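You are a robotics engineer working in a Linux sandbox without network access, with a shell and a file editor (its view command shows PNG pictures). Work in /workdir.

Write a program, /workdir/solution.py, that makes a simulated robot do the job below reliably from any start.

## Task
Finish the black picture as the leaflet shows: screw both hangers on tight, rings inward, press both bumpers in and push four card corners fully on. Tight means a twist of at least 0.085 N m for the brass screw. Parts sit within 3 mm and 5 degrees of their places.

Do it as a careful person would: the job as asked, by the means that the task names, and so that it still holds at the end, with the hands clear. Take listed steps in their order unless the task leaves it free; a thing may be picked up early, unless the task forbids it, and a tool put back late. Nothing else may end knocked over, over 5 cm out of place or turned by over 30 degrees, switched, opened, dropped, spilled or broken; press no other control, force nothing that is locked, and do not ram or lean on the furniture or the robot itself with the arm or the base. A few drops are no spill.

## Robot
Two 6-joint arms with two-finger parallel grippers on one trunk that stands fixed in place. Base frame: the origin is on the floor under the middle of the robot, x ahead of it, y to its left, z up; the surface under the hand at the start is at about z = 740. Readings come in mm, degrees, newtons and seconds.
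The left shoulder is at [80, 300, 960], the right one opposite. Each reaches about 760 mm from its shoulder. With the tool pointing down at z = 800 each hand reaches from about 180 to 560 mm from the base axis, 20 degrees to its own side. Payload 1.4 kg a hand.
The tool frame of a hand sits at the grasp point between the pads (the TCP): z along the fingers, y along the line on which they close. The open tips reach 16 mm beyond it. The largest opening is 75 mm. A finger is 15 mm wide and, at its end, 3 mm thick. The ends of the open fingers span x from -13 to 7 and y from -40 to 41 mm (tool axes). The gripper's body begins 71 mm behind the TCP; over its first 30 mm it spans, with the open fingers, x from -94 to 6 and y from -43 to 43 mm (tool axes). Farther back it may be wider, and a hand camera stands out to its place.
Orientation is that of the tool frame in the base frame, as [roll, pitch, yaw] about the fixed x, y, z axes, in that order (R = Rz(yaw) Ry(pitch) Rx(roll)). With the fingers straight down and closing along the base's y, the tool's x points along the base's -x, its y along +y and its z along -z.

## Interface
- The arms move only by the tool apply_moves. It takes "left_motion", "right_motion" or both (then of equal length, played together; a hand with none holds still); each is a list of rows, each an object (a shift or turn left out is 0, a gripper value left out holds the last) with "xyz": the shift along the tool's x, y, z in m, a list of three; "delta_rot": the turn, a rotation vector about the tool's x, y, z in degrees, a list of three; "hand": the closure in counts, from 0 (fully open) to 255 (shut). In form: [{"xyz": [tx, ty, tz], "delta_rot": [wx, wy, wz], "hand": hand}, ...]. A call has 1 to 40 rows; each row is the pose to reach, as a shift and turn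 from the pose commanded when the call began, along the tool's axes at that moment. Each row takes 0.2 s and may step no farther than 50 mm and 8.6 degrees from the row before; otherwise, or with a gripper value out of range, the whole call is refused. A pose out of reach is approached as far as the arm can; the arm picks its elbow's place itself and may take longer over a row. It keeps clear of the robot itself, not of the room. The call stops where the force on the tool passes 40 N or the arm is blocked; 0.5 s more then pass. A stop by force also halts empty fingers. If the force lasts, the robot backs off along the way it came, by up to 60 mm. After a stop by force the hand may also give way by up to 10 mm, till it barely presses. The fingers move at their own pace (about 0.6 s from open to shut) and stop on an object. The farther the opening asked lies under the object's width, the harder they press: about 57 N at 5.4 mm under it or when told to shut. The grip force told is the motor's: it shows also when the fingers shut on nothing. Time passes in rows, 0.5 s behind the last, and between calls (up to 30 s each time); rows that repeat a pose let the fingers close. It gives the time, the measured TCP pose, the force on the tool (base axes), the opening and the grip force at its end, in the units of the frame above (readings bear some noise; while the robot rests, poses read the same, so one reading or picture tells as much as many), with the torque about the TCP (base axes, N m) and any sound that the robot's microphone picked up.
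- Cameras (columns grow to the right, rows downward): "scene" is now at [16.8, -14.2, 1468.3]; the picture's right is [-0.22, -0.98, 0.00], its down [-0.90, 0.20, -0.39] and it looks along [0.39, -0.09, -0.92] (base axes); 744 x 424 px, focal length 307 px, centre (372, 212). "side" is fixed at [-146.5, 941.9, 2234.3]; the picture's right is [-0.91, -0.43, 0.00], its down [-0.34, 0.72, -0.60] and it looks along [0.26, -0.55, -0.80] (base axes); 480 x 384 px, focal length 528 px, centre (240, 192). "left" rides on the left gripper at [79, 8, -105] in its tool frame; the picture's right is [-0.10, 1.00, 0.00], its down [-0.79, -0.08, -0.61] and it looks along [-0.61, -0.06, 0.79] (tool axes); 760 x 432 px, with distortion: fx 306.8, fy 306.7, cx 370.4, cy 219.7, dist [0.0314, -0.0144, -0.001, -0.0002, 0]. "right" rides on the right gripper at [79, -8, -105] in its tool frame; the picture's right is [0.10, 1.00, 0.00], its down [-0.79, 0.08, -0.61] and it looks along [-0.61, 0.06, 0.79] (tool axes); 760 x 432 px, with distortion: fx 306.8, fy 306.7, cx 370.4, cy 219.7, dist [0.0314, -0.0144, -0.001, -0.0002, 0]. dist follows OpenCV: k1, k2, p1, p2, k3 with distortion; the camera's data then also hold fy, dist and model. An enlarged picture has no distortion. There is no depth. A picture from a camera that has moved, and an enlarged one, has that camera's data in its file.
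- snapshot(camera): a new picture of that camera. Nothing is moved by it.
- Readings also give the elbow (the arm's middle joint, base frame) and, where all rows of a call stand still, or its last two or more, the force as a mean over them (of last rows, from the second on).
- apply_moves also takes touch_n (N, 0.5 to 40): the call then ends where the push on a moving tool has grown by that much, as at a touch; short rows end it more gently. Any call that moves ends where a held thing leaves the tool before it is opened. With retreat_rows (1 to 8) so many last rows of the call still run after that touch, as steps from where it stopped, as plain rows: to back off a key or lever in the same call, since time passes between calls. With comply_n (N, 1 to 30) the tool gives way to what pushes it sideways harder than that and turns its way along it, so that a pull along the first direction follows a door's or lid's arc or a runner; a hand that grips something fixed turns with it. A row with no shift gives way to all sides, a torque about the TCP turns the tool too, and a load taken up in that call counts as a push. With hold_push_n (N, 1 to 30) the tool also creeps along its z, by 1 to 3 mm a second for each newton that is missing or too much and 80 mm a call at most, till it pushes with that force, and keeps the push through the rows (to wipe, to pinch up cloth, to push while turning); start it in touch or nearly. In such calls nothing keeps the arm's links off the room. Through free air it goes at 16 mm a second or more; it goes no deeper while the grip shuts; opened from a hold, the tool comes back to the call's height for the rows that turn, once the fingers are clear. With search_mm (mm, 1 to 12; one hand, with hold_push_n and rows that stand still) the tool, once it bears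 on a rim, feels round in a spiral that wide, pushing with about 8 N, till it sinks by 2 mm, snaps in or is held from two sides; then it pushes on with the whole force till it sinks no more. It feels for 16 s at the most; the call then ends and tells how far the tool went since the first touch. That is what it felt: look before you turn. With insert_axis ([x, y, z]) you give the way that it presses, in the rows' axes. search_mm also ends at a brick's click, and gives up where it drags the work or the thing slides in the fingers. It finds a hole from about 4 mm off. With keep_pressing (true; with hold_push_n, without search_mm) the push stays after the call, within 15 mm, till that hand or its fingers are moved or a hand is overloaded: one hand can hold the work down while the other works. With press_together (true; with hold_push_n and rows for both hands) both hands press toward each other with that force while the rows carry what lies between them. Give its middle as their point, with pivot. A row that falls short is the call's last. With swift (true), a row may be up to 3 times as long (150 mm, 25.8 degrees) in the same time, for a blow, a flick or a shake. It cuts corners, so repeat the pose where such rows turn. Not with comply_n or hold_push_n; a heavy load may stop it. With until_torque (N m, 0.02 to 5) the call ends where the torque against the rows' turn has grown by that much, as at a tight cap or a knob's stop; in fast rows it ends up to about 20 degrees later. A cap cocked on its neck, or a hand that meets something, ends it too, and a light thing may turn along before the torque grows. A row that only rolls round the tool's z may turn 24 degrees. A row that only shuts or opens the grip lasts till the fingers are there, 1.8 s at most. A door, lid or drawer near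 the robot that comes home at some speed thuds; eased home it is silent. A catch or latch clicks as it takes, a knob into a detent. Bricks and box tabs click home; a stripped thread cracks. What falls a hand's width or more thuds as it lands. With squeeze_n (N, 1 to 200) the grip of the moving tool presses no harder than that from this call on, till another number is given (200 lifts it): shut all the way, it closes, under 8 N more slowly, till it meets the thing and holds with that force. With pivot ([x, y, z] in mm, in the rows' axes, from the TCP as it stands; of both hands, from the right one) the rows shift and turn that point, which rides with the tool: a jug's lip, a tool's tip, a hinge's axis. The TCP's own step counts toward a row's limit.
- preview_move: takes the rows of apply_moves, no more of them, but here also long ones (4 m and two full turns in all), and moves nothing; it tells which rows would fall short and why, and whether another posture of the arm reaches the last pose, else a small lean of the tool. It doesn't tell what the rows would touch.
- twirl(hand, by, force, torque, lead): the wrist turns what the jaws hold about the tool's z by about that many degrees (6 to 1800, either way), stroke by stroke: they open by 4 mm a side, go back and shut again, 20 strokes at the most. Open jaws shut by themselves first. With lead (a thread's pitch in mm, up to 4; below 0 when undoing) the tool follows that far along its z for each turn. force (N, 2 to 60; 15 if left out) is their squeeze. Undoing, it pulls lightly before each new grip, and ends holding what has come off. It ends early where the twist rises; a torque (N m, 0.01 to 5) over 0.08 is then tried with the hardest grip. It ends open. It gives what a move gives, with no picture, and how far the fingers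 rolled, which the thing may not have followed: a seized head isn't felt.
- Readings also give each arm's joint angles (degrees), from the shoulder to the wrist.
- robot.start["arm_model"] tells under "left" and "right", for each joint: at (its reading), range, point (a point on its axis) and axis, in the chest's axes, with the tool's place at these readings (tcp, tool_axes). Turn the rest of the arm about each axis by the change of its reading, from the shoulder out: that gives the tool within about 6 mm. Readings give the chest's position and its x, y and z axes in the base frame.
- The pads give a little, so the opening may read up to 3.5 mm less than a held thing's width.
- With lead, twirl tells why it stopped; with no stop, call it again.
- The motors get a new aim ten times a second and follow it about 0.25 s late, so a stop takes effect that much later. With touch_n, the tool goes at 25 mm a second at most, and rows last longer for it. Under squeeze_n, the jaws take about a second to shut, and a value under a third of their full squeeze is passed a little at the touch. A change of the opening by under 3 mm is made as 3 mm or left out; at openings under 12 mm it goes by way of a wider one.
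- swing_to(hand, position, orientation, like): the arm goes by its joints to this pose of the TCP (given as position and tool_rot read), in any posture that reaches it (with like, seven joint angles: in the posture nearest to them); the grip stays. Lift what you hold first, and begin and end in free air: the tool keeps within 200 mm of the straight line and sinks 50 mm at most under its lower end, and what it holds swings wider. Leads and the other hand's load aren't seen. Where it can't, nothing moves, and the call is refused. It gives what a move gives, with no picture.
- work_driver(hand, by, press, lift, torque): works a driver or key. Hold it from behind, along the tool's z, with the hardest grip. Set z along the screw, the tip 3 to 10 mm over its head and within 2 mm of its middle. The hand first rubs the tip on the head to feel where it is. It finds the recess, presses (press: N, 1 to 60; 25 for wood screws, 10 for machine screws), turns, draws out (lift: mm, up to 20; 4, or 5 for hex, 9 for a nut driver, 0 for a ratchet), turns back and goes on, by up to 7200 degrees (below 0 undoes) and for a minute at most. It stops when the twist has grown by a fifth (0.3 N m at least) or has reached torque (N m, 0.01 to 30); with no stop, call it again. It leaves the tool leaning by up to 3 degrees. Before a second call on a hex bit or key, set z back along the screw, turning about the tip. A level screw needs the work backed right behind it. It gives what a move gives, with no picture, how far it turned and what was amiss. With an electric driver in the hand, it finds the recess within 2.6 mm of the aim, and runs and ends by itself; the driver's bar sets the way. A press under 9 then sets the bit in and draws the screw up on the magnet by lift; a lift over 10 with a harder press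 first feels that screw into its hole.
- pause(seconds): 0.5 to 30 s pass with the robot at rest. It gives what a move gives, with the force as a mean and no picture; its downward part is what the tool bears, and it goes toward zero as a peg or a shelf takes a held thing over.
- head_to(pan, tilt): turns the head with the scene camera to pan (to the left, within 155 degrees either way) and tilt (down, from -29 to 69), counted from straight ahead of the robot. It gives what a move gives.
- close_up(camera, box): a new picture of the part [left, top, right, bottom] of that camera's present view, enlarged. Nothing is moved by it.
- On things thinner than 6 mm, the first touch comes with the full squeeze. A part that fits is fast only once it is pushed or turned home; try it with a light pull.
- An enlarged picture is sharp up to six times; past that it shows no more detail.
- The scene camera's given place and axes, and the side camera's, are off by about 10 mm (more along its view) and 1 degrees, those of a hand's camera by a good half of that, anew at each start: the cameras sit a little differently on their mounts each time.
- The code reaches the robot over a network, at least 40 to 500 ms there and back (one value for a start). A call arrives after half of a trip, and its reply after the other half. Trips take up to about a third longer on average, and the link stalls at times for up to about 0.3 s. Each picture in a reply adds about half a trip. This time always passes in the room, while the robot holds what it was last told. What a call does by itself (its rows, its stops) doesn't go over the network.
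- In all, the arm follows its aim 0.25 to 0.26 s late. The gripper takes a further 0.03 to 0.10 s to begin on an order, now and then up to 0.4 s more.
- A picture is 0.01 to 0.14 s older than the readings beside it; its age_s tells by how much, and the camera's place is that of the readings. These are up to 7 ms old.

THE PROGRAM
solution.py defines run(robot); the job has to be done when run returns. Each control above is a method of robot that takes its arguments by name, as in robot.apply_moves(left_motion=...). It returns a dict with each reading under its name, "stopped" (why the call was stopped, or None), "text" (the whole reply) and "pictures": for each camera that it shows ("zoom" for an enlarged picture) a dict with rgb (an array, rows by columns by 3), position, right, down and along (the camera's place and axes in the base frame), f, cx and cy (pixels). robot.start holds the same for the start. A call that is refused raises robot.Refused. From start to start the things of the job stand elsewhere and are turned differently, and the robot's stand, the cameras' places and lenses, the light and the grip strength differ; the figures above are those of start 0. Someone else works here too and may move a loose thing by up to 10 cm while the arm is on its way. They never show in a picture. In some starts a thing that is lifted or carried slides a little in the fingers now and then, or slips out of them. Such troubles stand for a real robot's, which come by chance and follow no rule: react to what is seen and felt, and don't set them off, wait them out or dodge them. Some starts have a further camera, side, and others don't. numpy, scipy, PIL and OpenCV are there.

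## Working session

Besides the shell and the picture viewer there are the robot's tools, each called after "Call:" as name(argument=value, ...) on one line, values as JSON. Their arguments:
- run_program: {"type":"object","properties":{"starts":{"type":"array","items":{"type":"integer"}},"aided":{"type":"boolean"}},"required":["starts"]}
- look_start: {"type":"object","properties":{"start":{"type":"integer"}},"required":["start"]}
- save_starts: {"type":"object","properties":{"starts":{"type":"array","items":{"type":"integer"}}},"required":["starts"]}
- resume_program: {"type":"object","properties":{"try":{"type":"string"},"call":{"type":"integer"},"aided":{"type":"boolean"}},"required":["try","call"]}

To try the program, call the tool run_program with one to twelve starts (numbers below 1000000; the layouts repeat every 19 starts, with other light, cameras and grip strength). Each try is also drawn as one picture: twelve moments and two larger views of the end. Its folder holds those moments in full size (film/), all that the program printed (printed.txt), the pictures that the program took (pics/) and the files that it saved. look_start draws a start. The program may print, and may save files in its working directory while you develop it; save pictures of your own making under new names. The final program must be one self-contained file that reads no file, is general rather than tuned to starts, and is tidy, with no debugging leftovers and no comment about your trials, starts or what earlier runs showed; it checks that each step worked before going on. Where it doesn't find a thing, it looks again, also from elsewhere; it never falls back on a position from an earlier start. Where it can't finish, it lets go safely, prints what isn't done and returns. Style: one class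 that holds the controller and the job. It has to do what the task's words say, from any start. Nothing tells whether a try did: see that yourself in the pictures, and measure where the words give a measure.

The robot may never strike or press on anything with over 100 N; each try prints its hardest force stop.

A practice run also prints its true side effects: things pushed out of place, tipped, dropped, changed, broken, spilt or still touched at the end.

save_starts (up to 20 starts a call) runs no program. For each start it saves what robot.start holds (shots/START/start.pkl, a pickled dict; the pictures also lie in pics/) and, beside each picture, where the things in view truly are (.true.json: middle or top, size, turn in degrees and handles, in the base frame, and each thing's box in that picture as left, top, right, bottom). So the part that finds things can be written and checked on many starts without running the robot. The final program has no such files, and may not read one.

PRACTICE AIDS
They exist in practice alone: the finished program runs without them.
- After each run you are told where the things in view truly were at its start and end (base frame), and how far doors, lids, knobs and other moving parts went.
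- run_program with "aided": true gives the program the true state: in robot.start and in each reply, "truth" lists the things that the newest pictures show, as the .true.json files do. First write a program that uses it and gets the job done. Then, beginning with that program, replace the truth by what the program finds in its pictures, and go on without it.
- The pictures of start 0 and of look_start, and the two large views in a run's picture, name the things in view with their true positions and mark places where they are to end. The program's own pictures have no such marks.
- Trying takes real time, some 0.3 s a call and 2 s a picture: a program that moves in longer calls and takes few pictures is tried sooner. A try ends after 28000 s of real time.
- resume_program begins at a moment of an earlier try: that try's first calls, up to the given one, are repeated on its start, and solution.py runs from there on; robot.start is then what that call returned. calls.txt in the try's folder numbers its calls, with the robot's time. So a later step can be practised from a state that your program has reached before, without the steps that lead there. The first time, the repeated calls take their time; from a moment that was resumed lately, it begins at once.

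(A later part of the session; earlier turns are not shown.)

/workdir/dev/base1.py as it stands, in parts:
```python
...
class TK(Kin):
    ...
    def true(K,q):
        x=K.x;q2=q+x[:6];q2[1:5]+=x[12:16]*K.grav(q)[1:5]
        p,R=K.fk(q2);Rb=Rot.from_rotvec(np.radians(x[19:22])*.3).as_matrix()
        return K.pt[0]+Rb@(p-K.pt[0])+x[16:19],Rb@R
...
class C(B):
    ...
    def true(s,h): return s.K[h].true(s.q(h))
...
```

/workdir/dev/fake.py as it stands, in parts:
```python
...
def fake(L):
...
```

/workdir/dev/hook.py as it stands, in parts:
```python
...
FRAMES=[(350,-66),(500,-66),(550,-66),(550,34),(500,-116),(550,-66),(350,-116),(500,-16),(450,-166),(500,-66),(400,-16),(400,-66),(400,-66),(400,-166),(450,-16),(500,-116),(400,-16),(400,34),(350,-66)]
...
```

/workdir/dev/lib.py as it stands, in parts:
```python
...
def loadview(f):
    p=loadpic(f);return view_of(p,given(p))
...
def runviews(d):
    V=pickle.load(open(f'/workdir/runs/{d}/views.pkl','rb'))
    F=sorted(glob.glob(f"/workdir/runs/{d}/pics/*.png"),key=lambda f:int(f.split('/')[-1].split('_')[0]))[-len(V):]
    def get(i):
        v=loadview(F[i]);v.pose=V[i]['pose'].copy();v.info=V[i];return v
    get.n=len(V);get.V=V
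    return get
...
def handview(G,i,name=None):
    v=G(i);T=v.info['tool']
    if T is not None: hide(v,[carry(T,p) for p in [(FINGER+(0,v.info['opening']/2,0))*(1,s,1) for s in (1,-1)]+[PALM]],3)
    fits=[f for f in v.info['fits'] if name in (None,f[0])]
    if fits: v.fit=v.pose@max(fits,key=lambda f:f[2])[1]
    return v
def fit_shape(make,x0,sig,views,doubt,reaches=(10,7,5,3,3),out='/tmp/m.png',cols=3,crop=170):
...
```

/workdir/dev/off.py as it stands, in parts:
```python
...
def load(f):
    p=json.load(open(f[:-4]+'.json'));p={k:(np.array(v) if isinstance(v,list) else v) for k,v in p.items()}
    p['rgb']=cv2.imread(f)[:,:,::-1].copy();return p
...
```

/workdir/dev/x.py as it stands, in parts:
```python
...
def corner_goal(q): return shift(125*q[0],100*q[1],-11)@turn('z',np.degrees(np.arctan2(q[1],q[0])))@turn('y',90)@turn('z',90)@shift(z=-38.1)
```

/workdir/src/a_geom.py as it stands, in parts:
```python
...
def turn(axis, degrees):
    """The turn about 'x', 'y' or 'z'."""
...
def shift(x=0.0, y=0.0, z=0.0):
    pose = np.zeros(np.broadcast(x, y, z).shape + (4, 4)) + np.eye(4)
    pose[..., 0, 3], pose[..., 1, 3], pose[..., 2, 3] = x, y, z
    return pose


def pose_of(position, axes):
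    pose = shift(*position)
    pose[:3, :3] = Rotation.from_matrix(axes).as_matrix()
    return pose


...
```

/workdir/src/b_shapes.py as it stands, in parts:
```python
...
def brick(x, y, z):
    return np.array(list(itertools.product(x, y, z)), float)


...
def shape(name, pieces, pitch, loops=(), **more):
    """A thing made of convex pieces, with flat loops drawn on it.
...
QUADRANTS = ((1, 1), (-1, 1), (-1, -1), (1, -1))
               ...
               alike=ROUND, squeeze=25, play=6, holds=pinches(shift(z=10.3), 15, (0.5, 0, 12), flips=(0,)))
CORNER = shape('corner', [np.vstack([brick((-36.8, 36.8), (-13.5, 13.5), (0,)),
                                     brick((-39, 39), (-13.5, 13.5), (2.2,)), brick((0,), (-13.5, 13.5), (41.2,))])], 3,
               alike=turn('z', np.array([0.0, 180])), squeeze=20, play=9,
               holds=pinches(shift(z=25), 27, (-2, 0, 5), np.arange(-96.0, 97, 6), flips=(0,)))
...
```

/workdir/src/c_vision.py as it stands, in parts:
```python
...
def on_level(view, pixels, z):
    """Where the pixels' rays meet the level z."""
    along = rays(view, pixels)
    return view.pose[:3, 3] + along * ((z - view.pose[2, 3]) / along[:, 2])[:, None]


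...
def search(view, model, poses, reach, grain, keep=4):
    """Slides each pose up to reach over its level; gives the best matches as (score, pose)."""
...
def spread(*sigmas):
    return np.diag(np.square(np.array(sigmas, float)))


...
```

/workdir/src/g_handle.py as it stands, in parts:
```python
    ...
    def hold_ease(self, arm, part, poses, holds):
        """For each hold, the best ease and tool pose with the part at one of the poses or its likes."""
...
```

```bash
cd /workdir && cat dev/lib.py dev/fake.py show.py dev/e18.py dev/e17.py dev/t13.py dev/t19.py; ls dev; ls runs
```

```text
import glob,os,sys,json,pickle,time
if os.path.exists("/tmp/m.png"): os.remove("/tmp/m.png")
for _f in ('a_geom','b_shapes','c_vision'): exec(open(f'/workdir/src/{_f}.py').read())
np.set_printoptions(precision=2,suppress=True,linewidth=200)
def loadpic(f):
    p=json.load(open(f[:-4]+'.json'));p['rgb']=cv2.imread(f)[:,:,::-1].copy();return p
def given(p): return pose_of(p['position'],np.array([p['right'],p['down'],p['along']]).T)
def loadview(f):
    p=loadpic(f);return view_of(p,given(p))
def draw(view,items,scale=1):
    im=cv2.resize(np.clip(view.image,0,255).astype(np.uint8),None,fx=scale,fy=scale,interpolation=cv2.INTER_CUBIC)
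    for model,pose in items:
        pts,n,_=outline(view,model,pose)
        for u in (project(view,carry(pose,pts))+.5)*scale-.5:
            if abs(u).max()<1e4: cv2.circle(im,(int(u[0]*16),int(u[1]*16)),12,(255,0,255),-1,cv2.LINE_AA,4)
    return im
def tile(ims,cols,out):
    h=max(i.shape[0] for i in ims);w=max(i.shape[1] for i in ims);M=np.zeros((h*((len(ims)+cols-1)//cols),w*cols,3),np.uint8)
    for k,i in enumerate(ims): M[k//cols*h:k//cols*h+i.shape[0],k%cols*w:k%cols*w+i.shape[1]]=i
    cv2.imwrite(out,M[:,:,::-1])
def runviews(d):
    V=pickle.load(open(f'/workdir/runs/{d}/views.pkl','rb'))
    F=sorted(glob.glob(f"/workdir/runs/{d}/pics/*.png"),key=lambda f:int(f.split('/')[-1].split('_')[0]))[-len(V):]
    def get(i):
        v=loadview(F[i]);v.pose=V[i]['pose'].copy();v.info=V[i];return v
    get.n=len(V);get.V=V
    return get
from scipy.spatial import cKDTree
def handview(G,i,name=None):
    v=G(i);T=v.info['tool']
    if T is not None: hide(v,[carry(T,p) for p in [(FINGER+(0,v.info['opening']/2,0))*(1,s,1) for s in (1,-1)]+[PALM]],3)
    fits=[f for f in v.info['fits'] if name in (None,f[0])]
    if fits: v.fit=v.pose@max(fits,key=lambda f:f[2])[1]
    return v
def fit_shape(make,x0,sig,views,doubt,reaches=(10,7,5,3,3),out='/tmp/m.png',cols=3,crop=170):
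    names=list(x0);x=np.array([x0[k] for k in names],float);xp=x.copy();sig=np.array([sig.get(k,1.) for k in names]);poses=[v.fit for v in views];n=len(x)
    for reach in reaches:
        M=make(**dict(zip(names,x)));A=[];b=[];sc=[]
        for j,v in enumerate(views):
            f=align(v,M,poses[j],doubt,(reach*1.5,reach,reach/2+1));poses[j]=f.pose;sc.append(f.score)
            pts,nr,sh=outline(v,M,f.pose,.5);px=project(v,carry(f.pose,pts));k=in_view(v,px)
            o,c=nearest_edges(v,px[k],nr[k],sh[k],reach);px,nr=px[k],nr[k]
            def D(M,P):
                p,m,_=outline(v,M,P,.1);p=project(v,carry(P,p));i=cKDTree(np.c_[p,m*10]).query(np.c_[px,nr*10])[1]
                return ((p[i]-px)*m[i]).sum(1)
            d0=D(M,f.pose);J=np.zeros((len(px),n+6*len(views)))
            for i in range(n): J[:,i]=np.clip((D(make(**dict(zip(names,x+.05*np.eye(n)[i]))),f.pose)-d0)/.05,-30,30)
            for i in range(6): J[:,n+6*j+i]=np.clip((D(M,stepped(f.pose,.05*np.eye(6)[i]))-d0)/.05,-30,30)
            w=np.sqrt(c)/(1+(o/(reach*.4))**2)/3;A.append(J*w[:,None]);b.append(o*w)
            J=np.zeros((6,n+6*len(views)));J[:,n+6*j:n+6*j+6]=whitener(doubt);A.append(J);b.append(-whitener(doubt)@gap(f.pose,v.fit))
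        J=np.zeros((n,n+6*len(views)));J[:,:n]=np.diag(1/sig);A.append(J);b.append((xp-x)/sig)
        s=np.linalg.lstsq(np.vstack(A),np.concatenate(b),rcond=None)[0];x=x+s[:n];poses=[stepped(p,s[n+6*j:n+6*j+6]) for j,p in enumerate(poses)]
    print(np.array(sc),{k:round(float(a),2) for k,a in zip(names,x)});print(np.array([gap(p,v.fit) for p,v in zip(poses,views)]))
    M=make(**dict(zip(names,x)));ims=[]
    for v,p in zip(views,poses):
        a=aimed_view(v,carry(p,M.middle),M.radius*1.1,M.radius*1.1/crop/1.4);ims.append(draw(a,[(M,p)]))
    tile(ims,cols,out)
import glob,json,pickle,time,sys
exec(''.join(open(f).read() for f in sorted(glob.glob('/workdir/src/[a-y]_*.py')))+open('/workdir/dev/hook.py').read())
def things(L): return list({(t['name'],tuple(t['centre'])):t for f in glob.glob(f'/workdir/shots/{L}/pics/*.true.json') for t in json.load(open(f))['things']}.values())
def fake(L):
    R=Record(start=pickle.load(open(f'/workdir/shots/{L}/start.pkl','rb')),n=0);job=PictureFitter(R);T={t['name']:t for t in things(L)}
    job.picture=shift(*FRAMES[L],824);self=job
    for a in job.arms: a.joints=a.aim=np.array([52.0*a.side,-22,112,84,0,-20*a.side]);a.calibrated=True
    self.set_box('table', shift(z=TABLE_Z), (0, -1500, -60), (1500, 1500, 0))
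    self.set_box('picture', self.picture, (*-PICTURE_HALF, -PICTURE_THICKNESS), (*PICTURE_HALF, 0))
    self.set_box('cradle along', self.picture, (-139, -22, -84), (139, 22, -10))
    self.set_box('cradle across', self.picture, (-22, -114, -84), (22, 114, -10))
    d=T['electric cross screwdriver'];D=shift(*d['centre'][:2],757)@turn('z',d['yaw']+90)
    job.driver=Record(name='driver',model=DRIVER,pose=D);B=D@shift(-85,30,-6);c=T.get('corner board') or dict(centre=np.mean([t['centre'] for t in things(L) if 'protector' in t['name']],0),yaw=T['corner protector']['yaw']+90);job.boards=[B,shift(*c['centre'][:2],751)@turn('z',c['yaw']+90)]
    for m,p in zip((PARTS_BOARD,CORNER_BOARD),job.boards): self.set_box(m.name,p,m.points.min(0),m.points.max(0))
    self.set_box('rack', self.boards[0], (-21, -94, 0), (9, 79, 7))
    self.set_box('fence', self.picture, (-600, -900, -200), (800, -590, 800))
    l=T.get('hanger leaflet');LP=shift(*l['centre'][:2],740)@turn('z',l['yaw']+90)@shift(-78) if l else job.picture@shift(240,0,-84)
    self.set_box('leaflet', LP @ LEAFLET_LEAN, (-4, -220, 0), (60, 220, 308))
    self.set_box('block', D@shift(z=-6), BLOCK.points.min(0), BLOCK.points.max(0))
    self.set_box('driver', D, (-26, -24, 60), (26, 24, 222))
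    true_parts(job,L)
    return job
# show.py rundir cols scale idx... : views with their best fits drawn
exec(open('/workdir/dev/lib.py').read())
MODELS={m.name:m for m in globals().copy().values() if isinstance(m,Record) and hasattr(m,'pieces')}
def render(d,i,scale,raw=False):
    V=pickle.load(open(d+'/views.pkl','rb'))[i]
    n=len(pickle.load(open(d+'/views.pkl','rb')));f=sorted(glob.glob(f"{d}/pics/*.png"),key=lambda f:int(f.split('/')[-1].split('_')[0]))[-n:][i]
    v=loadview(f);v.pose=np.eye(4);best={}
    for n,p,s in V['fits']:
        if n not in best or s>=best[n][1]: best[n]=(p,s)
    im=draw(v,[] if raw else [(MODELS[n],p) for n,(p,s) in best.items() if n in MODELS],scale)
    cv2.putText(im,f"{d.split('/')[-1]} v{i} #{V['call']} {V['by']} "+' '.join(f'{n}:{s:.2f}' for n,(p,s) in best.items()),(2,11),0,.4,(255,255,0),1,cv2.LINE_AA)
    return im
if __name__=='__main__':
    raw='raw' in sys.argv;A=[a for a in sys.argv if a!='raw']
    ims=[]
    for d in sorted(glob.glob('runs/'+A[1]),key=lambda s:(len(s),s)):
        for a in A[4:]:
            for i in (range(*map(int,a.split(':'))) if ':' in a else [int(a)]):
                try: ims.append(render(d,i,float(A[3]),raw))
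                except (IndexError,FileNotFoundError): pass
    tile(ims,int(A[2]),'/tmp/m.png')
def experiment(robot):
    job=resume(robot,'013_start0/state_33.pkl');right,arm=job.arms;P=true_parts(job,0)
    part=P['corner 0'];G=corner_goal((-1,1))
    hold,t0,t1=choose(job,arm,part,job.picture@G,[h for h in CORNER.holds if abs(h.pitch)<10])
    print(job.pick(arm,part,hold,t0))
    t1=nearest_tool(arm,job.picture@G@shift(z=60),t1)
    print(job.travel(arm,job.joints_for(arm,shift(z=50)@t1)))
    v=job.look(arm);f=align(v,PICTURE,job.picture,spread(1.5,1.5,1.5,.4,.4,.4),(6,3,2));print(gap(f.pose@G,job.picture@G),f.score)
    C=job.tool(arm)@arm.grip
    watch(job,right,C[:3,3],(240.,280.),want=-C[:3,2]+(0,0,.2),rise=22);job.look_at(right,C[:3,3],42);job.look_at(right,carry(C,(30,0,0)),16)
    T=nearest_tool(arm,job.picture@G,t1);pt=arm.grip[:3,3];d=(job.picture@G)[:3,2]
    job.glide(arm,shift(*d*46)@T);print(job.settle(arm,shift(*d*43)@T,pt,.4,(.4,.4,1),12))
    A=carry(job.picture,(-125,100,-11))
    watch(job,right,A,(240.,280.),want=(-.2,-1,0),rise=22);job.look_at(right,A,35)
    job.look(arm);job.look_at(arm,A,35);truth(job,'protector')
    job.T=T;checkpoint(job)
    for s in (34,22,10,0):
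        job.glide(arm,shift(*d*s)@T,stride=4,touching=True);where(job,arm,T,pt,s);job.look_at(right,A,35);truth(job,'protector','frame')
    for F in (3,6,10,15,20):
        job.push(arm,job.tool(arm),pt,-d*F);where(job,arm,T,pt,F);job.look_at(right,A,35);truth(job,'protector','frame')
    job.push(arm,job.tool(arm),pt,(0,0,0))
    job.set_jaws(arm,hold.width+12);arm.held=None;part.pose=job.picture@G;where(job,arm,T,pt)
    job.glide(arm,T@shift(z=-50));job.look_at(right,A,35);truth(job,'protector','frame')
    checkpoint(job)
def experiment(robot):
    job=resume(robot,'016_start0/state_119.pkl');arm=job.arms[0];P={p.name:p for p in job.parts}
    r=robot.snapshot(camera='right');print(r.keys(),r['text'],{k:v for k,v in r['pictures']['right'].items() if k!='rgb'})
    arm.held=P['screw 0'];T=job.T;pt=arm.grip[:3,3]
    for d in (2.6,2,1.5,1,0):
        job.glide(arm,shift(d,0,1.5)@T);print(d,'settle',job.settle(arm,shift(d,0,1)@T,pt,.4,(1,1,.3),10));truth(job,'screw')
        job.glide(arm,shift(d,0,-5)@T,touching=True,stride=3);job.see_held(arm);where(job,arm,T,pt);truth(job,'screw')
        job.glide(arm,shift(d,0,3)@T,touching=True);job.look(arm);truth(job,'screw')
    job.glide(arm,shift(0,0,-5)@T,touching=True,stride=3)
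    job.set_jaws(arm,19);arm.held=None;P['screw 0'].pose=job.picture@shift(36,85);job.glide(arm,job.backed(T,30))
    hole=(-109.4,-30.1)
    part=P['bumper 1'];G=shift(*hole)
    hold,t0,t1=choose(job,arm,part,job.picture@G@shift(z=-6))
    print(job.pick(arm,part,hold,t0))
    t1=nearest_tool(arm,job.picture@G,t1)
    print(job.travel(arm,job.joints_for(arm,shift(z=25)@t1)))
    L=local_picture(job,arm,hole);T=nearest_tool(arm,L@G,t1);pt=arm.grip[:3,3]
    watch(job,job.arms[1],(L@G)[:3,3],(280.,330.),want=(0,1,0),rise=22)
    job.glide(arm,shift(z=5)@T);n=robot.n;print('settle',job.settle(arm,shift(z=1.5)@T,pt,.4,(1,1,.3),12),robot.n-n)
    print(gap(job.see_held(arm).pose,hold.grip));job.look_at(job.arms[1],(L@G)[:3,3],20);truth(job,'bumper')
    job.T=T;job.G=L@G;checkpoint(job)
    job.glide(arm,shift(0,0,-6)@T,touching=True,stride=3);job.look_at(job.arms[1],(L@G)[:3,3],20);where(job,arm,T,pt);truth(job,'bumper')
    for F in (3,6,10,15,20):
        job.push(arm,job.tool(arm),pt,(0,0,-F));job.look_at(job.arms[1],(L@G)[:3,3],20);where(job,arm,T,pt,F);truth(job,'bumper')
    job.push(arm,job.tool(arm),pt,(0,0,0))
    job.set_jaws(arm,hold.width+10);arm.held=None;part.pose=L@G@shift(z=-7);where(job,arm,T,pt)
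    job.glide(arm,job.backed(T,30));job.look_at(arm,part.pose[:3,3],25);job.look_at(job.arms[1],(L@G)[:3,3],20);truth(job,'bumper','frame','hanger')
    checkpoint(job)
import json,glob,numpy as np
FRAMES=[(350,-66),(500,-66),(550,-66),(550,34),(500,-116),(550,-66),(350,-116),(500,-16),(450,-166),(500,-66),(400,-16),(400,-66),(400,-66),(400,-166),(450,-16),(500,-116),(400,-16),(400,34),(350,-66)]
for L in range(19):
    T={(t['name'],tuple(t['centre'])):t for f in glob.glob(f'/workdir/shots/{L}/pics/*.true.json') for t in json.load(open(f))['things']}.values()
    s=f'{L} F{FRAMES[L]} '
    for t in sorted(T,key=lambda t:t['name']):
        n={'strap hanger':'H','brass screw':'S','wall bumper':'B','electric cross screwdriver':'D'}.get(t['name'])
        if n: s+=f"{n}{[int(v) for v in t['centre']]}".replace(' ','')+(f"y{int(t['yaw'])}" if n in 'HD' else '')+(f"t{t['tilt']}" if t['tilt'] else '')+' '
    print(s)
exec(open('/workdir/dev/lib.py').read())
G=runviews('022_start0');views=[handview(G,i,'bumper') for i in (10,11,24,25)]+[handview(runviews('016_start0'),7)]
S=pickle.load(open('runs/022_start0/state_210.pkl','rb'))
C=pickle.load(open('dev/cams5.pkl','rb'))
def make(r0,z0,r,R2,z2,Rt,top):
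    return shape('bumper',[lathe((r0,0),(r,z0),(r,6)),lathe((7.5,6),(R2,z2),(Rt,top))],1,[(circle(Rt,z=top,count=16),0)])
x0=dict(r0=1.,z0=2.5,r=2.2,R2=7.5,z2=13.5,Rt=5.4,top=16)
M=make(**x0)
for v in views[2:4]: v.fit=search(v,M,[S['G']@shift(z=-6)],4,.3)[0][1]
v=views[4];v.fit=search(v,M,[views[0].fit],14,.4)[0][1]
for k,f,p in ((29,'029',(441,-325)),):
    v=loadview(f'runs/005_start0/pics/{f}_zoom.png');v.pose=pose_of(*C[k])
    v.fit=search(v,M,[shift(*p,751)],10,.3)[0][1];views.append(v)
fit_shape(make,x0,dict(),views,spread(3,3,3,.7,.7,3),cols=6,crop=100,reaches=(6,5,4,3,3))
base0.py
base1.py
cal_004_start0.pkl
cal_004_start18.pkl
cal_004_start19.pkl
cams5.pkl
e1.py
e10.py
e11.py
e12.py
e13.py
e14.py
e15.py
e16.py
e17.py
e18.py
e2.py
e3.py
e4.py
e5.py
e6.py
e7.py
e8.py
e9.py
fake.py
hook.py
kin0.py
lib.py
off.py
t1.py
t10.py
t11.py
t12.py
t13.py
t14.py
t15.py
t16.py
t17.py
t18.py
t19.py
t2.py
t3.py
t4.py
t5.py
t6.py
t7.py
t8.py
t9.py
x.py
002_start0
003_start0
004_start0
004_start18
004_start19
005_start0
006_start0
007_start0
007_start3
007_start5
007_start6
008_start0
008_start1
008_start2
008_start3
008_start4
008_start5
008_start6
008_start7
008_start8
008_start9
009_start1
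010_start1
011_start1
012_start1
013_start0
013_start1
014_start0
015_start0
016_start0
017_start0
018_start0
019_start0
020_start0
021_start0
022_start0
023_start0
```

View /workdir/start0/pics/000_scene.png

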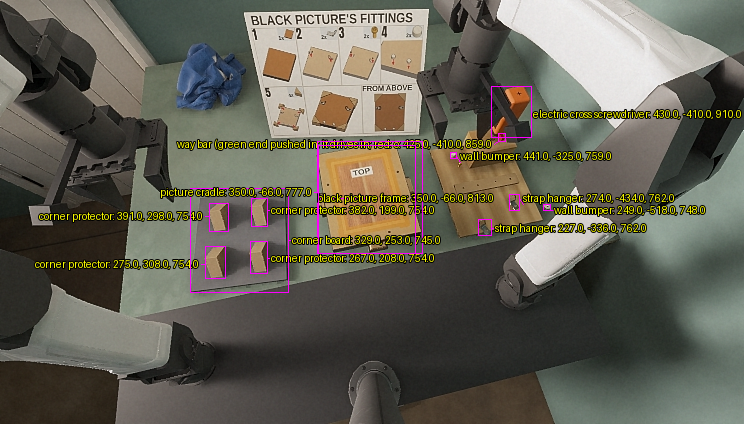

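```bash
cd /workdir && python3 dev/t13.py; python3 show.py '023*' 3 0.7 0:7 raw && echo ok; cat runs/023_start0/out.txt | head -20; python3 - <<'E'
import json,glob
T={(t['name'],tuple(t['centre'])):t for f in glob.glob('/workdir/shots/0/pics/*.true.json') for t in json.load(open(f))['things']}.values()
for t in T: print({k:v for k,v in t.items() if k!='box'})
E
```

```text
0 F(350, -66) S[311,-306,759] S[408,-333,759] D[430,-410,910]y-90 H[227,-336,762]y23 H[274,-434,762]y14 B[441,-325,759] B[249,-518,748]t180 
1 F(500, -66) S[555,-303,759] S[394,-350,759] D[572,-413,910]y-96 H[349,-331,751]y-7 H[432,-417,762]y-158 B[483,-404,759] 
2 F(550, -66) S[570,-290,759] S[436,-372,759] D[615,-417,910]y-91 H[380,-379,751]y19 H[447,-436,762]y-5 B[555,-379,759] B[465,-298,759] 
3 F(550, 34) S[455,-203,759] S[413,-301,748]t12 D[630,-310,910]y-90 H[392,-227,751]y1 H[486,-323,762]y127 B[406,-262,748] B[441,-419,748]t180 
4 F(500, -116) S[550,-339,759] S[524,-490,759] D[580,-460,910]y-90 H[439,-393,762]y-105 H[380,-404,762]y88 B[355,-473,748] B[410,-551,748] 
5 F(550, -66) S[572,-299,759] S[498,-364,759] D[639,-426,910]y-90 H[385,-353,751]y156 H[480,-432,762]y-90 B[445,-346,759] B[453,-477,759] 
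6 F(350, -116) S[347,-548,748] S[368,-375,759] D[430,-460,910]y-90 H[254,-409,762]y90 H[193,-391,751]y-180t60 B[397,-343,759] 
7 F(500, -16) S[586,-251,759] S[451,-370,759] D[580,-360,910]y-90 H[518,-380,762]y-85 H[371,-273,762]y164 B[369,-366,759] 
8 F(450, -166) S[541,-400,759] S[302,-425,748] D[530,-510,910]y-90 H[407,-506,762]y-89 H[323,-533,762]y88 B[469,-516,759] B[569,-406,759] 
9 F(500, -66) S[596,-284,759] D[573,-418,910]y-91 H[444,-359,762]y-37 H[427,-434,762]y-56 B[603,-333,759] B[387,-304,759] 
10 F(400, -16) S[520,-266,759] S[346,-351,759] D[486,-368,910]y-94 H[348,-303,762]y-173 H[249,-355,751]y-128 B[295,-361,759] B[311,-461,748]t180 
11 F(400, -66) S[440,-496,759] S[274,-375,759] D[476,-422,910]y-92 H[246,-437,751]y1 H[340,-392,762]y107 B[283,-327,759] B[302,-278,759] 
12 F(400, -66) S[347,-461,759] S[439,-331,759] D[480,-410,910]y-90 H[238,-404,751]y81 H[309,-445,762]y104 B[353,-419,759] B[413,-517,748]t180 
13 F(400, -166) S[292,-417,759] S[449,-433,759] D[487,-509,910]y-88 H[318,-468,762]y34 H[513,-421,762]y-16 B[260,-451,748] B[335,-366,748] 
14 F(450, -16) S[465,-250,759] S[492,-298,759] D[539,-376,910]y-91 H[323,-346,762]y-15 H[377,-356,762]y-176 B[480,-346,759] B[433,-258,759] 
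15 F(500, -116) S[603,-324,759] S[609,-382,759] D[580,-460,910]y-90 H[346,-408,751]y-126 H[344,-470,751]y161t60 B[543,-377,759] B[435,-520,759] 
16 F(400, -16) S[276,-263,759] S[281,-332,759] D[480,-360,910]y-90 H[336,-332,762]y-147 H[239,-348,751]y-80 B[273,-300,759] B[340,-197,748]t180 
17 F(400, 34) S[330,-361,759] S[331,-269,759] D[482,-311,910]y-90 H[272,-317,762]y84 H[279,-255,762]y144 B[321,-328,759] B[516,-202,759] 
18 F(350, -66) S[293,-262,748] S[371,-352,759] D[430,-410,910]y-90 H[298,-334,762]y71 H[200,-422,751]y135t60 
ok
hold corner 0 27 6.0 0.58 -9.96 [-22.15  18.87 133.99  28.23  -1.98  17.73] [ -57.37   91.67  161.63 -168.56    6.62   91.32]
   refit [ 0.87  1.24 -0.35  0.03  0.1   0.39] [ 0.81  1.25 -0.18  0.02  0.04  0.38] [0.62 0.19 2.02 0.45 0.52 0.53] 0.79 1.0
   refit [ 1.43 -0.25 -0.83  0.07  0.34 -0.01] [ 0.12 -0.01  1.63  0.05  0.21  0.01] [0.49 0.17 1.17 0.36 0.41 0.39] 0.8 1.0
   refit [ 1.35 -0.59 -2.59  0.04  0.23 -0.03] [ 0.35 -0.29 -0.6   0.02  0.09 -0.  ] [0.45 0.16 0.95 0.31 0.34 0.32] 0.77 1.0
   settled 0.67 8
   width 25.8 16.1 [ 0.75  0.   -0.45 -0.82  1.16 -0.08]
   held [ 0.86 -0.1  -0.35 -0.78  0.21 -0.04] [ 0.87 -0.09 -0.37 -0.79  0.25 -0.05] 0.51 0.72 25.8
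True
False
[-0.06 -0.08  0.17  0.01  0.07  0.04] 0.9892886190093159
watch [   0.   -253.77  118.33] [ 61.33   9.9  129.74  -9.36  15.24  34.48]
Traceback (most recent call last):
  File "solution.py", line 1124, in run
    try: experiment(spy)
         ~~~~~~~~~~^^^^^
  File "solution.py", line 1221, in experiment
    job.glide(arm,shift(*d*46)@T);print(job.settle(arm,shift(*d*43)@T,pt,.4,(.4,.4,1),12))
    ~~~~~~~~~^^^^^^^^^^^^^^^^^^^^
  File "solution.py", line 773, in glide
    return self.follow(arm, self.rows_along(arm, path, stride), opening, touching)
{'name': 'corner protector', 'centre': [275.0, 308.0, 754.0], 'size': [52.0, 52.0, 27.0], 'yaw': 175.0, 'tilt': 90, 'foot_top_z': [717.0, 791.0]}
{'name': 'corner protector', 'centre': [267.0, 208.0, 754.0], 'size': [52.0, 52.0, 27.0], 'yaw': 175.0, 'tilt': 90, 'foot_top_z': [717.0, 791.0]}
{'name': 'corner protector', 'centre': [382.0, 199.0, 754.0], 'size': [52.0, 52.0, 27.0], 'yaw': 175.0, 'tilt': 90, 'foot_top_z': [717.0, 791.0]}
{'name': 'corner protector', 'centre': [391.0, 298.0, 754.0], 'size': [52.0, 52.0, 27.0], 'yaw': 175.0, 'tilt': 90, 'foot_top_z': [717.0, 791.0]}
{'name': 'strap hanger', 'centre': [227.0, -336.0, 762.0], 'size': [37.0, 25.0, 23.0], 'yaw': 23.0, 'tilt': 0, 'foot_top_z': [751.0, 774.0]}
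{'name': 'strap hanger', 'centre': [274.0, -434.0, 762.0], 'size': [37.0, 25.0, 23.0], 'yaw': 14.0, 'tilt': 0, 'foot_top_z': [751.0, 774.0]}
{'name': 'brass screw', 'centre': [311.0, -306.0, 759.0], 'size': [9.0, 9.0, 16.0], 'yaw': 37.0, 'tilt': 0, 'foot_top_z': [751.0, 767.0]}
{'name': 'wall bumper', 'centre': [441.0, -325.0, 759.0], 'size': [15.0, 15.0, 16.0], 'yaw': -62.0, 'tilt': 0, 'foot_top_z': [751.0, 767.0]}
{'name': 'brass screw', 'centre': [408.0, -333.0, 759.0], 'size': [9.0, 9.0, 16.0], 'yaw': 83.0, 'tilt': 0, 'foot_top_z': [751.0, 767.0]}
{'name': 'wall bumper', 'centre': [249.0, -518.0, 748.0], 'size': [15.0, 15.0, 16.0], 'yaw': -101.0, 'tilt': 180, 'foot_top_z': [740.0, 755.0]}
{'name': 'electric cross screwdriver', 'centre': [430.0, -410.0, 910.0], 'size': [42.0, 42.0, 134.0], 'yaw': -90.0, 'tilt': 0, 'foot_top_z': [843.0, 977.0]}
{'name': 'way bar (green end pushed in: it drives in; red: o', 'centre': [425.0, -410.0, 859.0], 'moves': 'slides', 'axis': [-1.0, 0.0, 0.0], 'now': 5.0, 'shut_open': [-5.0, 5.0]}
{'name': 'black picture frame', 'centre': [350.0, -66.0, 813.0], 'size': [200.0, 250.0, 22.0], 'yaw': -90.0, 'tilt': 0, 'foot_top_z': [802.0, 824.0]}
{'name': 'corner board', 'centre': [329.0, 253.0, 745.0], 'size': [220.0, 240.0, 11.0], 'yaw': -95.0, 'tilt': 0, 'foot_top_z': [740.0, 751.0]}
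{'name': 'electric cross screwdriver shaft', 'centre': [430.0, -411.0, 806.0], 'moves': 'turns', 'axis': [0.0, 0.01, 1.0], 'pivot': [430.0, -411.0, 757.0], 'now': -0.0, 'shut_open': [0.0, 360.0]}
{'name': 'picture cradle', 'centre': [350.0, -66.0, 777.0], 'size': [226.0, 276.0, 74.0], 'yaw': -90.0, 'tilt': 0, 'foot_top_z': [740.0, 814.0]}
```

View /tmp/m.png

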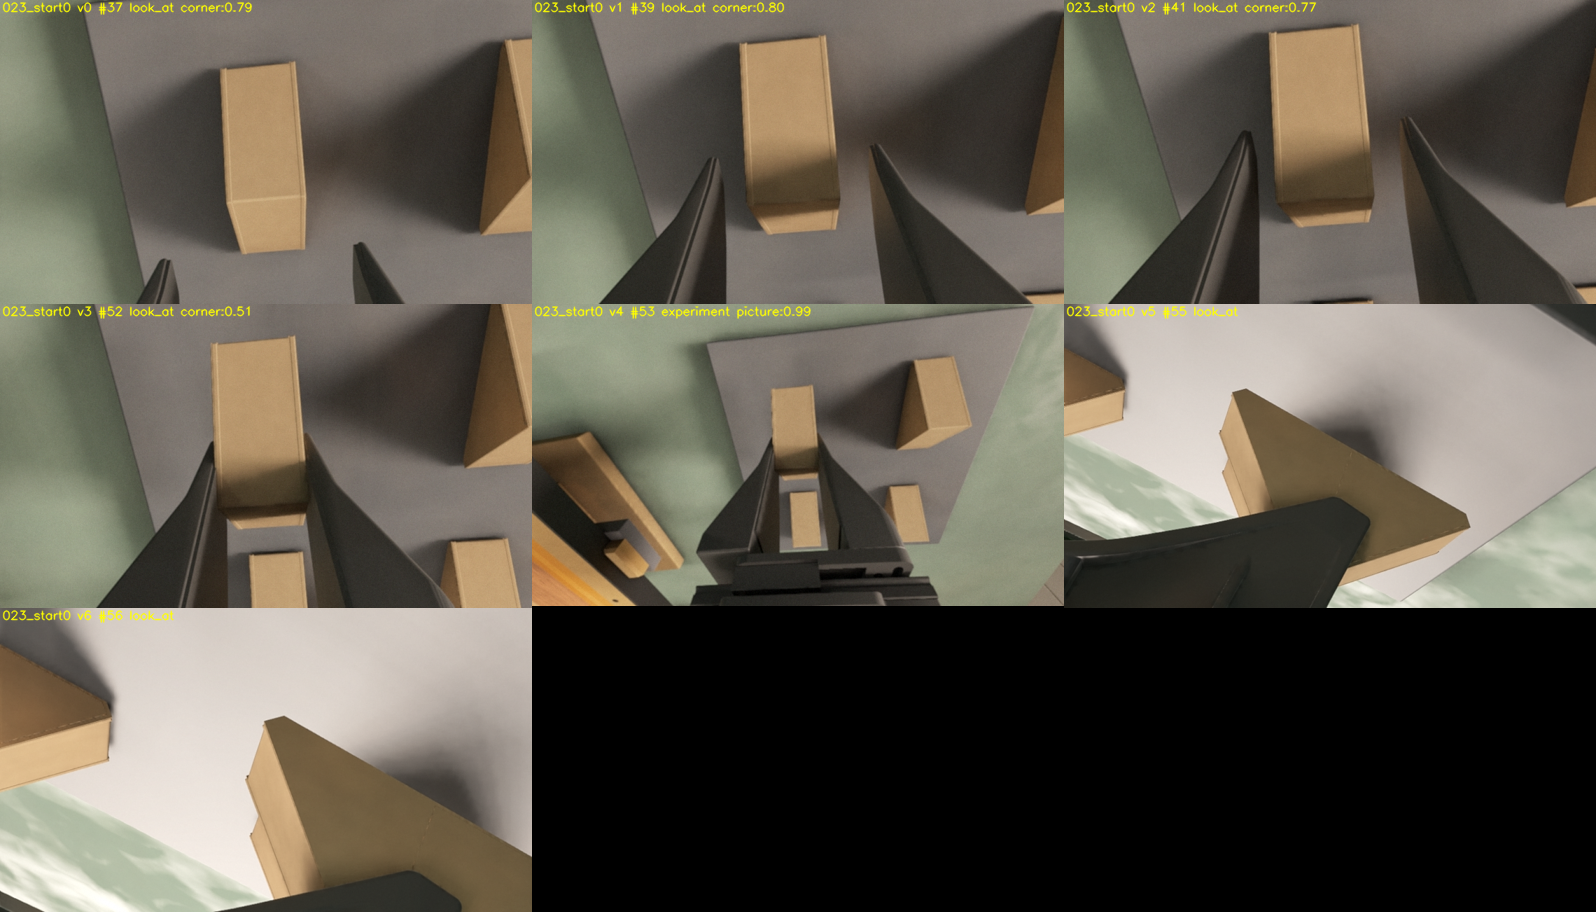

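View /workdir/runs/005_start0/pics/051_zoom.png

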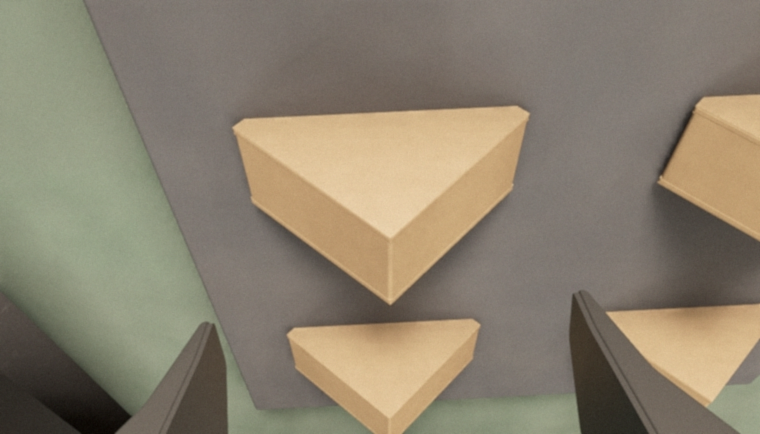

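```bash
cd /workdir && cat > dev/t20.py <<'E'
exec(open('/workdir/dev/lib.py').read())
G=runviews('023_start0');views=[handview(G,i,'corner') for i in (0,1,2,3)]
C=pickle.load(open('dev/cams5.pkl','rb'))
def make(a,b,zb,top,h):
    return shape('corner',[np.vstack([brick((-a,a),(-h,h),(0,)),brick((-b,b),(-h,h),(zb,)),brick((0,),(-h,h),(top,))])],2)
x0=dict(a=33.6,b=36.77,zb=3.2,top=40,h=13.5)
M=make(**x0)
v=loadview('runs/005_start0/pics/051_zoom.png');v.pose=pose_of(*C[51])
p=on_level(v,np.array([380.,150]),760)[0];print(p)
v.fit=search(v,M,[shift(p[0],p[1],751)@turn('z',y) for y in range(-15,16,3)],25,.8)[0][1];views.append(v)
p=on_level(v,np.array([380.,345]),760)[0];print(p)
v=Record(**vars(v));v.fit=search(v,M,[shift(p[0],p[1],751)@turn('z',y) for y in range(-15,16,3)],25,.8)[0][1];views.append(v)
fit_shape(make,x0,dict(b=.05),views,spread(3,3,3,.7,.7,3),cols=3,crop=170,reaches=(8,6,5,4,3,3))
E
python3 dev/t20.py
```

```text
[276.65 320.65 760.  ]
[267.6  221.68 760.  ]
[0.97 0.92 0.92 0.69 0.94 0.94] {'a': 34.26, 'b': 36.78, 'zb': 3.77, 'top': 40.35, 'h': 13.57}
[[ 1.45 -0.22  0.14 -0.01  0.16 -0.07]
 [ 0.68 -0.11  0.39 -0.02 -0.18 -0.04]
 [ 0.61 -0.12  0.32 -0.04 -0.24 -0.04]
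 [-0.5  -0.1   1.57 -0.01 -0.17 -0.01]
 [-0.05  2.55  2.44  0.23  0.24 -1.49]
 [ 0.23  3.37  1.71 -0.05  0.1  -1.11]]
```

View /tmp/m.png

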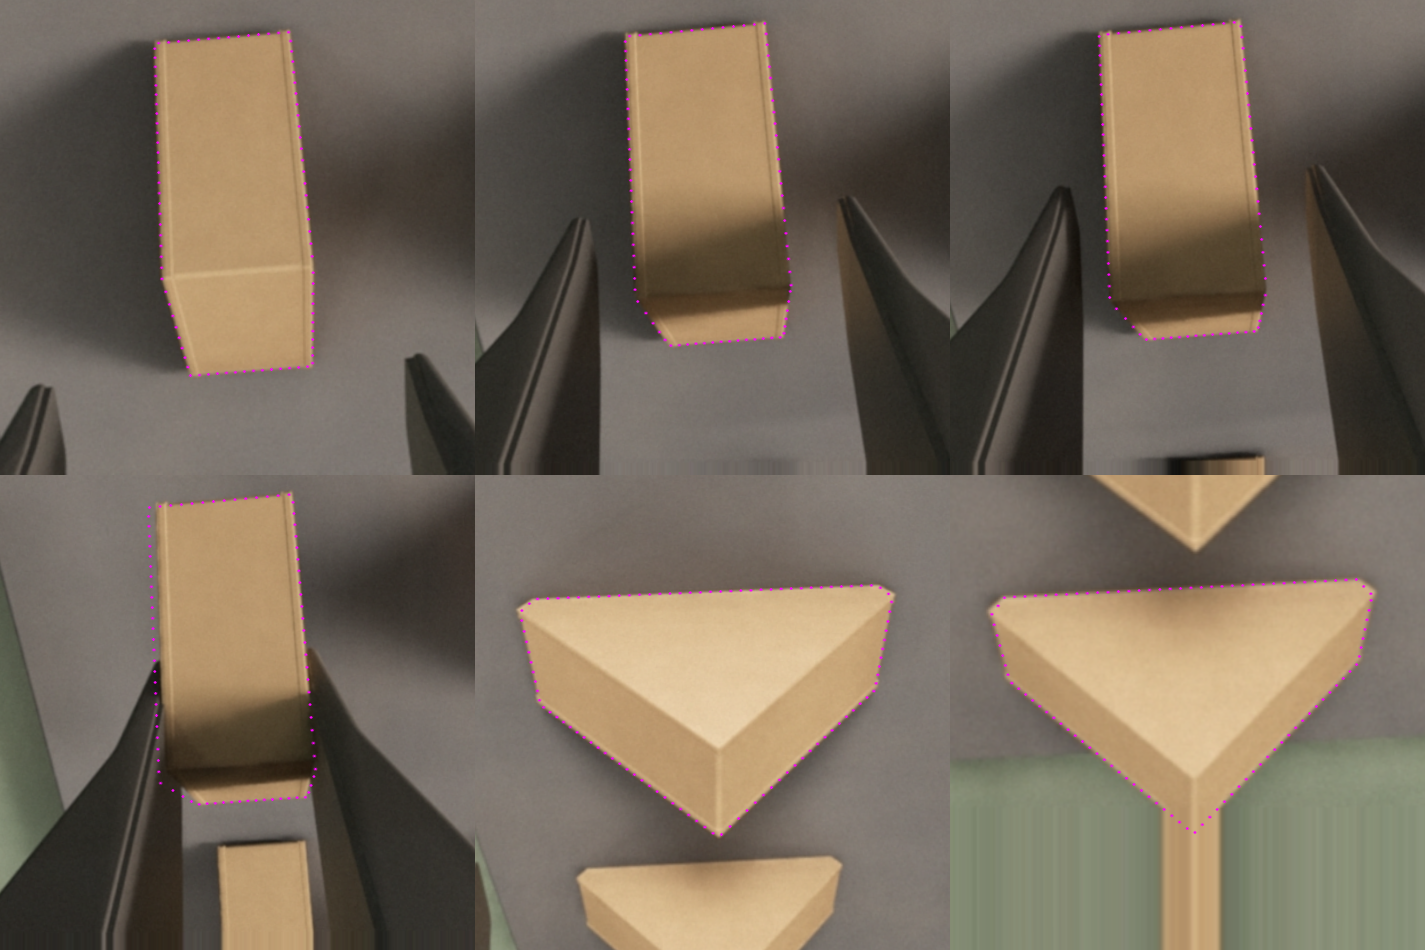

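```bash
cd /workdir && python3 - <<'E'
import re
s=open('src/b_shapes.py').read()
old=s[s.index("CORNER = shape('corner'"):s.index("               alike=turn('z', np.array([0.0, 180])), squeeze=20")]
new="""CORNER = shape('corner', [np.vstack([brick((-x, x), (-13.55, 13.55), (z,)) for x, z in ((34.2, 0), (36.8, 3.6), (0.1, 40.3))])], 2,
"""
open('src/b_shapes.py','w').write(s.replace(old,new))
import cv2,numpy as np
a=cv2.imread('runs/023_start0/pics/041_zoom.png') if False else None
import glob
F=sorted(glob.glob('runs/023_start0/pics/*.png'));print(F)
ims=[cv2.resize(cv2.imread(f)[20:350,260:480],None,fx=3,fy=3,interpolation=cv2.INTER_CUBIC) for f in F[-5:-3]]
cv2.imwrite('/tmp/m.png',np.hstack(ims))
E
```

```text
['runs/023_start0/pics/043_zoom.png', 'runs/023_start0/pics/048_zoom.png', 'runs/023_start0/pics/051_zoom.png', 'runs/023_start0/pics/053_zoom.png', 'runs/023_start0/pics/066_zoom.png', 'runs/023_start0/pics/067_left.png', 'runs/023_start0/pics/070_zoom.png', 'runs/023_start0/pics/071_zoom.png']
```

View /tmp/m.png

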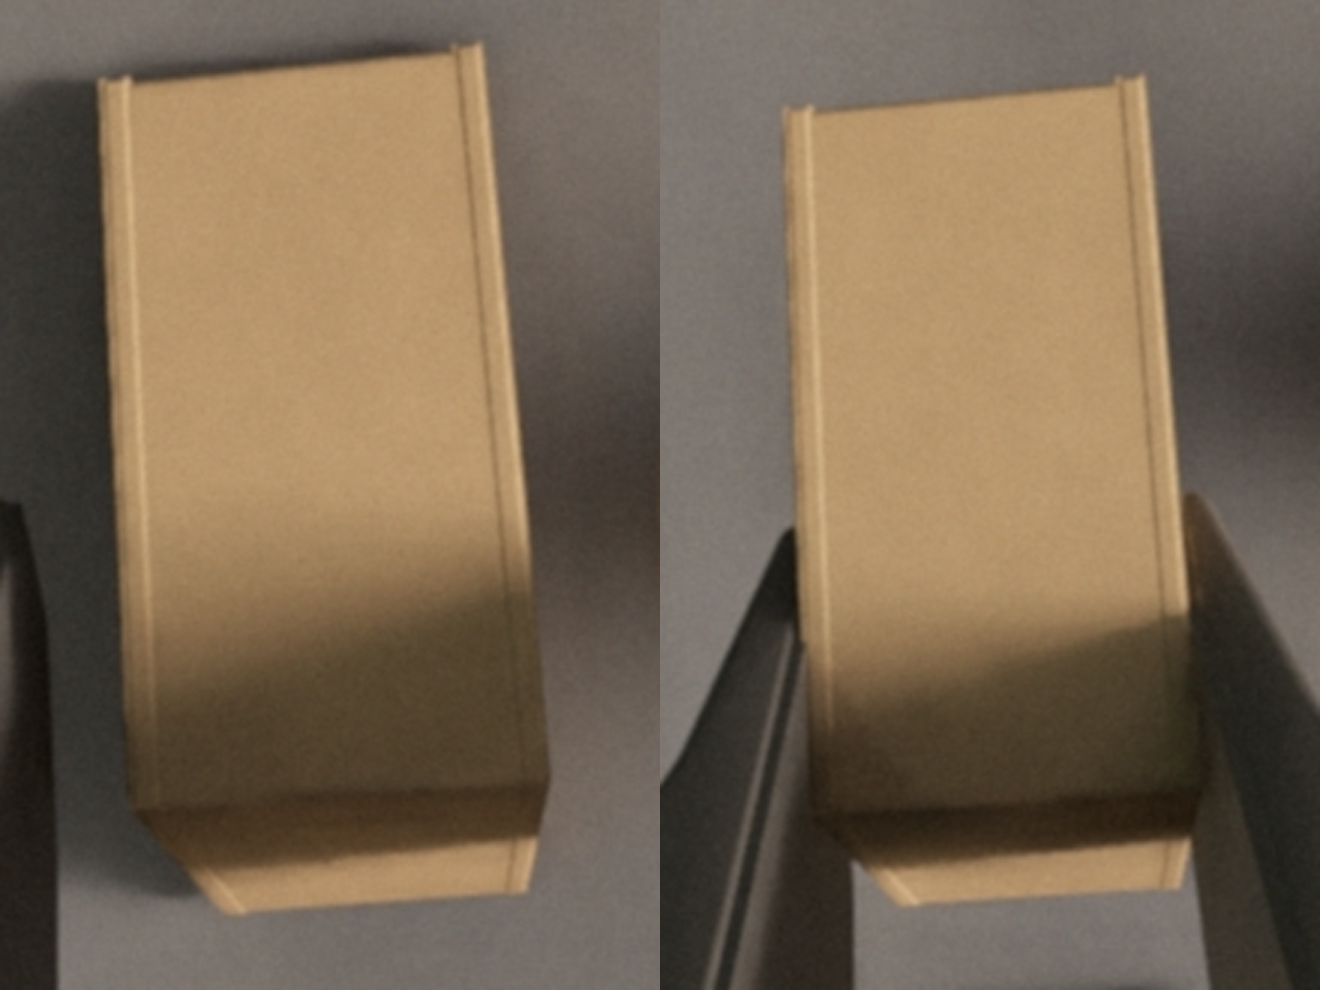

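```bash
cd /workdir && for d in runs/008_start*; do echo $d $(stat -c '%y' $d/out.txt | cut -c12-19) $(ls -tr $d/pics/* | head -1 | xargs stat -c '%y' | cut -c12-19) $(tail -1 $d/out.txt); done
cat > dev/t21.py <<'E'
exec(open('/workdir/dev/fake.py').read());exec(open('/workdir/dev/x.py').read())
H=CORNER.holds;P=np.array([h.pitch for h in H])
def rng(e):
    k=P[e>.3];return f'{k.min():.0f}..{k.max():.0f}({e.max():.1f})' if len(k) else '-'
for L in (0,1,2,3,6,8,13,17):
    job=fake(L);print(L,FRAMES[L])
    C=[p for p in job.parts if p.model is CORNER]
    for arm in job.arms:
        t=time.time()
        print('  ',arm.name,'goal',[(q,rng(job.hold_ease(arm,C[0],job.picture@corner_goal(q),H)[0])) for q in QUADRANTS],'pick',[rng(job.hold_ease(arm,c,c.pose,H)[0]) for c in C],round(time.time()-t,2))
E
python3 dev/t21.py
```

```text
runs/008_start0 09:27:44 00:00:00 wall 8.130491733551025 cpu 0.679459128 views 1
runs/008_start1 09:28:48 00:00:00 wall 6.537409543991089 cpu 0.699693371 views 1
runs/008_start2 09:28:20 00:00:00 wall 7.682344436645508 cpu 0.733285594 views 1
runs/008_start3 09:28:50 00:00:00 wall 5.71269416809082 cpu 0.621017282 views 1
runs/008_start4 09:28:20 00:00:00 wall 7.72052264213562 cpu 0.65040753 views 1
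runs/008_start5 09:27:44 00:00:00 wall 7.792518138885498 cpu 0.693867457 views 1
runs/008_start6 09:28:20 00:00:00 wall 7.230095386505127 cpu 0.704973396 views 1
runs/008_start7 09:27:44 00:00:00 wall 7.959791660308838 cpu 0.690666332 views 1
runs/008_start8 09:28:15 00:00:00 wall 7.790937185287476 cpu 0.714240781 views 1
runs/008_start9 09:27:41 00:00:00 wall 7.033345937728882 cpu 0.72714162 views 1
0 (350, -66)
   right goal [((1, 1), '-'), ((-1, 1), '-'), ((-1, -1), '-'), ((1, -1), '-')] pick ['-', '-', '-', '-'] 0.05
   left goal [((1, 1), '-'), ((-1, 1), '-'), ((-1, -1), '-'), ((1, -1), '-')] pick ['6..30(1.2)', '6..30(1.3)', '-30..24(1.3)', '-30..24(1.3)'] 0.06
1 (500, -66)
   right goal [((1, 1), '-'), ((-1, 1), '-'), ((-1, -1), '-'), ((1, -1), '66..66(0.3)')] pick ['-54..-54(0.8)', '-', '-', '-'] 0.05
   left goal [((1, 1), '-'), ((-1, 1), '-'), ((-1, -1), '-'), ((1, -1), '-')] pick ['-54..18(1.3)', '-54..18(1.3)', '-30..-6(1.3)', '-30..0(1.3)'] 0.06
2 (550, -66)
   right goal [((1, 1), '-'), ((-1, 1), '-'), ((-1, -1), '-'), ((1, -1), '-')] pick ['-', '-', '-', '-'] 0.04
   left goal [((1, 1), '-'), ((-1, 1), '-'), ((-1, -1), '-'), ((1, -1), '-')] pick ['-54..6(1.3)', '-54..6(1.3)', '-30..-18(1.2)', '-30..-24(1.2)'] 0.07
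3 (550, 34)
   right goal [((1, 1), '-'), ((-1, 1), '-'), ((-1, -1), '-'), ((1, -1), '66..66(0.9)')] pick ['-', '-', '-', '-'] 0.04
   left goal [((1, 1), '-'), ((-1, 1), '-'), ((-1, -1), '-'), ((1, -1), '-')] pick ['-54..6(1.3)', '-54..6(1.3)', '-30..-18(1.2)', '-30..-18(1.2)'] 0.06
6 (350, -116)
   right goal [((1, 1), '-'), ((-1, 1), '-'), ((-1, -1), '-'), ((1, -1), '-')] pick ['-', '-6..-6(0.7)', '-', '-30..-30(0.7)'] 0.05
   left goal [((1, 1), '-'), ((-1, 1), '-'), ((-1, -1), '-'), ((1, -1), '-')] pick ['-6..30(1.3)', '-6..30(1.3)', '-30..18(1.3)', '-30..18(1.3)'] 0.05
8 (450, -166)
   right goal [((1, 1), '-'), ((-1, 1), '-'), ((-1, -1), '-'), ((1, -1), '-')] pick ['-54..-30(1.1)', '-54..-6(1.3)', '-', '-30..-30(0.8)'] 0.06
   left goal [((1, 1), '-'), ((-1, 1), '-'), ((-1, -1), '-'), ((1, -1), '-')] pick ['-54..24(1.3)', '-54..18(1.3)', '-30..6(1.3)', '-30..0(1.3)'] 0.06
13 (400, -166)
   right goal [((1, 1), '-'), ((-1, 1), '-'), ((-1, -1), '-'), ((1, -1), '-')] pick ['-', '-54..6(1.2)', '-', '-30..-24(1.1)'] 0.07
   left goal [((1, 1), '-'), ((-1, 1), '-'), ((-1, -1), '-'), ((1, -1), '-')] pick ['-18..30(1.3)', '-54..30(1.3)', '-30..12(1.3)', '-30..6(1.3)'] 0.07
17 (400, 34)
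   right goal [((1, 1), '-'), ((-1, 1), '-'), ((-1, -1), '-'), ((1, -1), '-')] pick ['-', '-', '-', '-'] 0.03
   left goal [((1, 1), '-'), ((-1, 1), '-'), ((-1, -1), '-'), ((1, -1), '-')] pick ['-18..30(1.3)', '-18..30(1.3)', '-30..12(1.3)', '-30..18(1.3)'] 0.06
```

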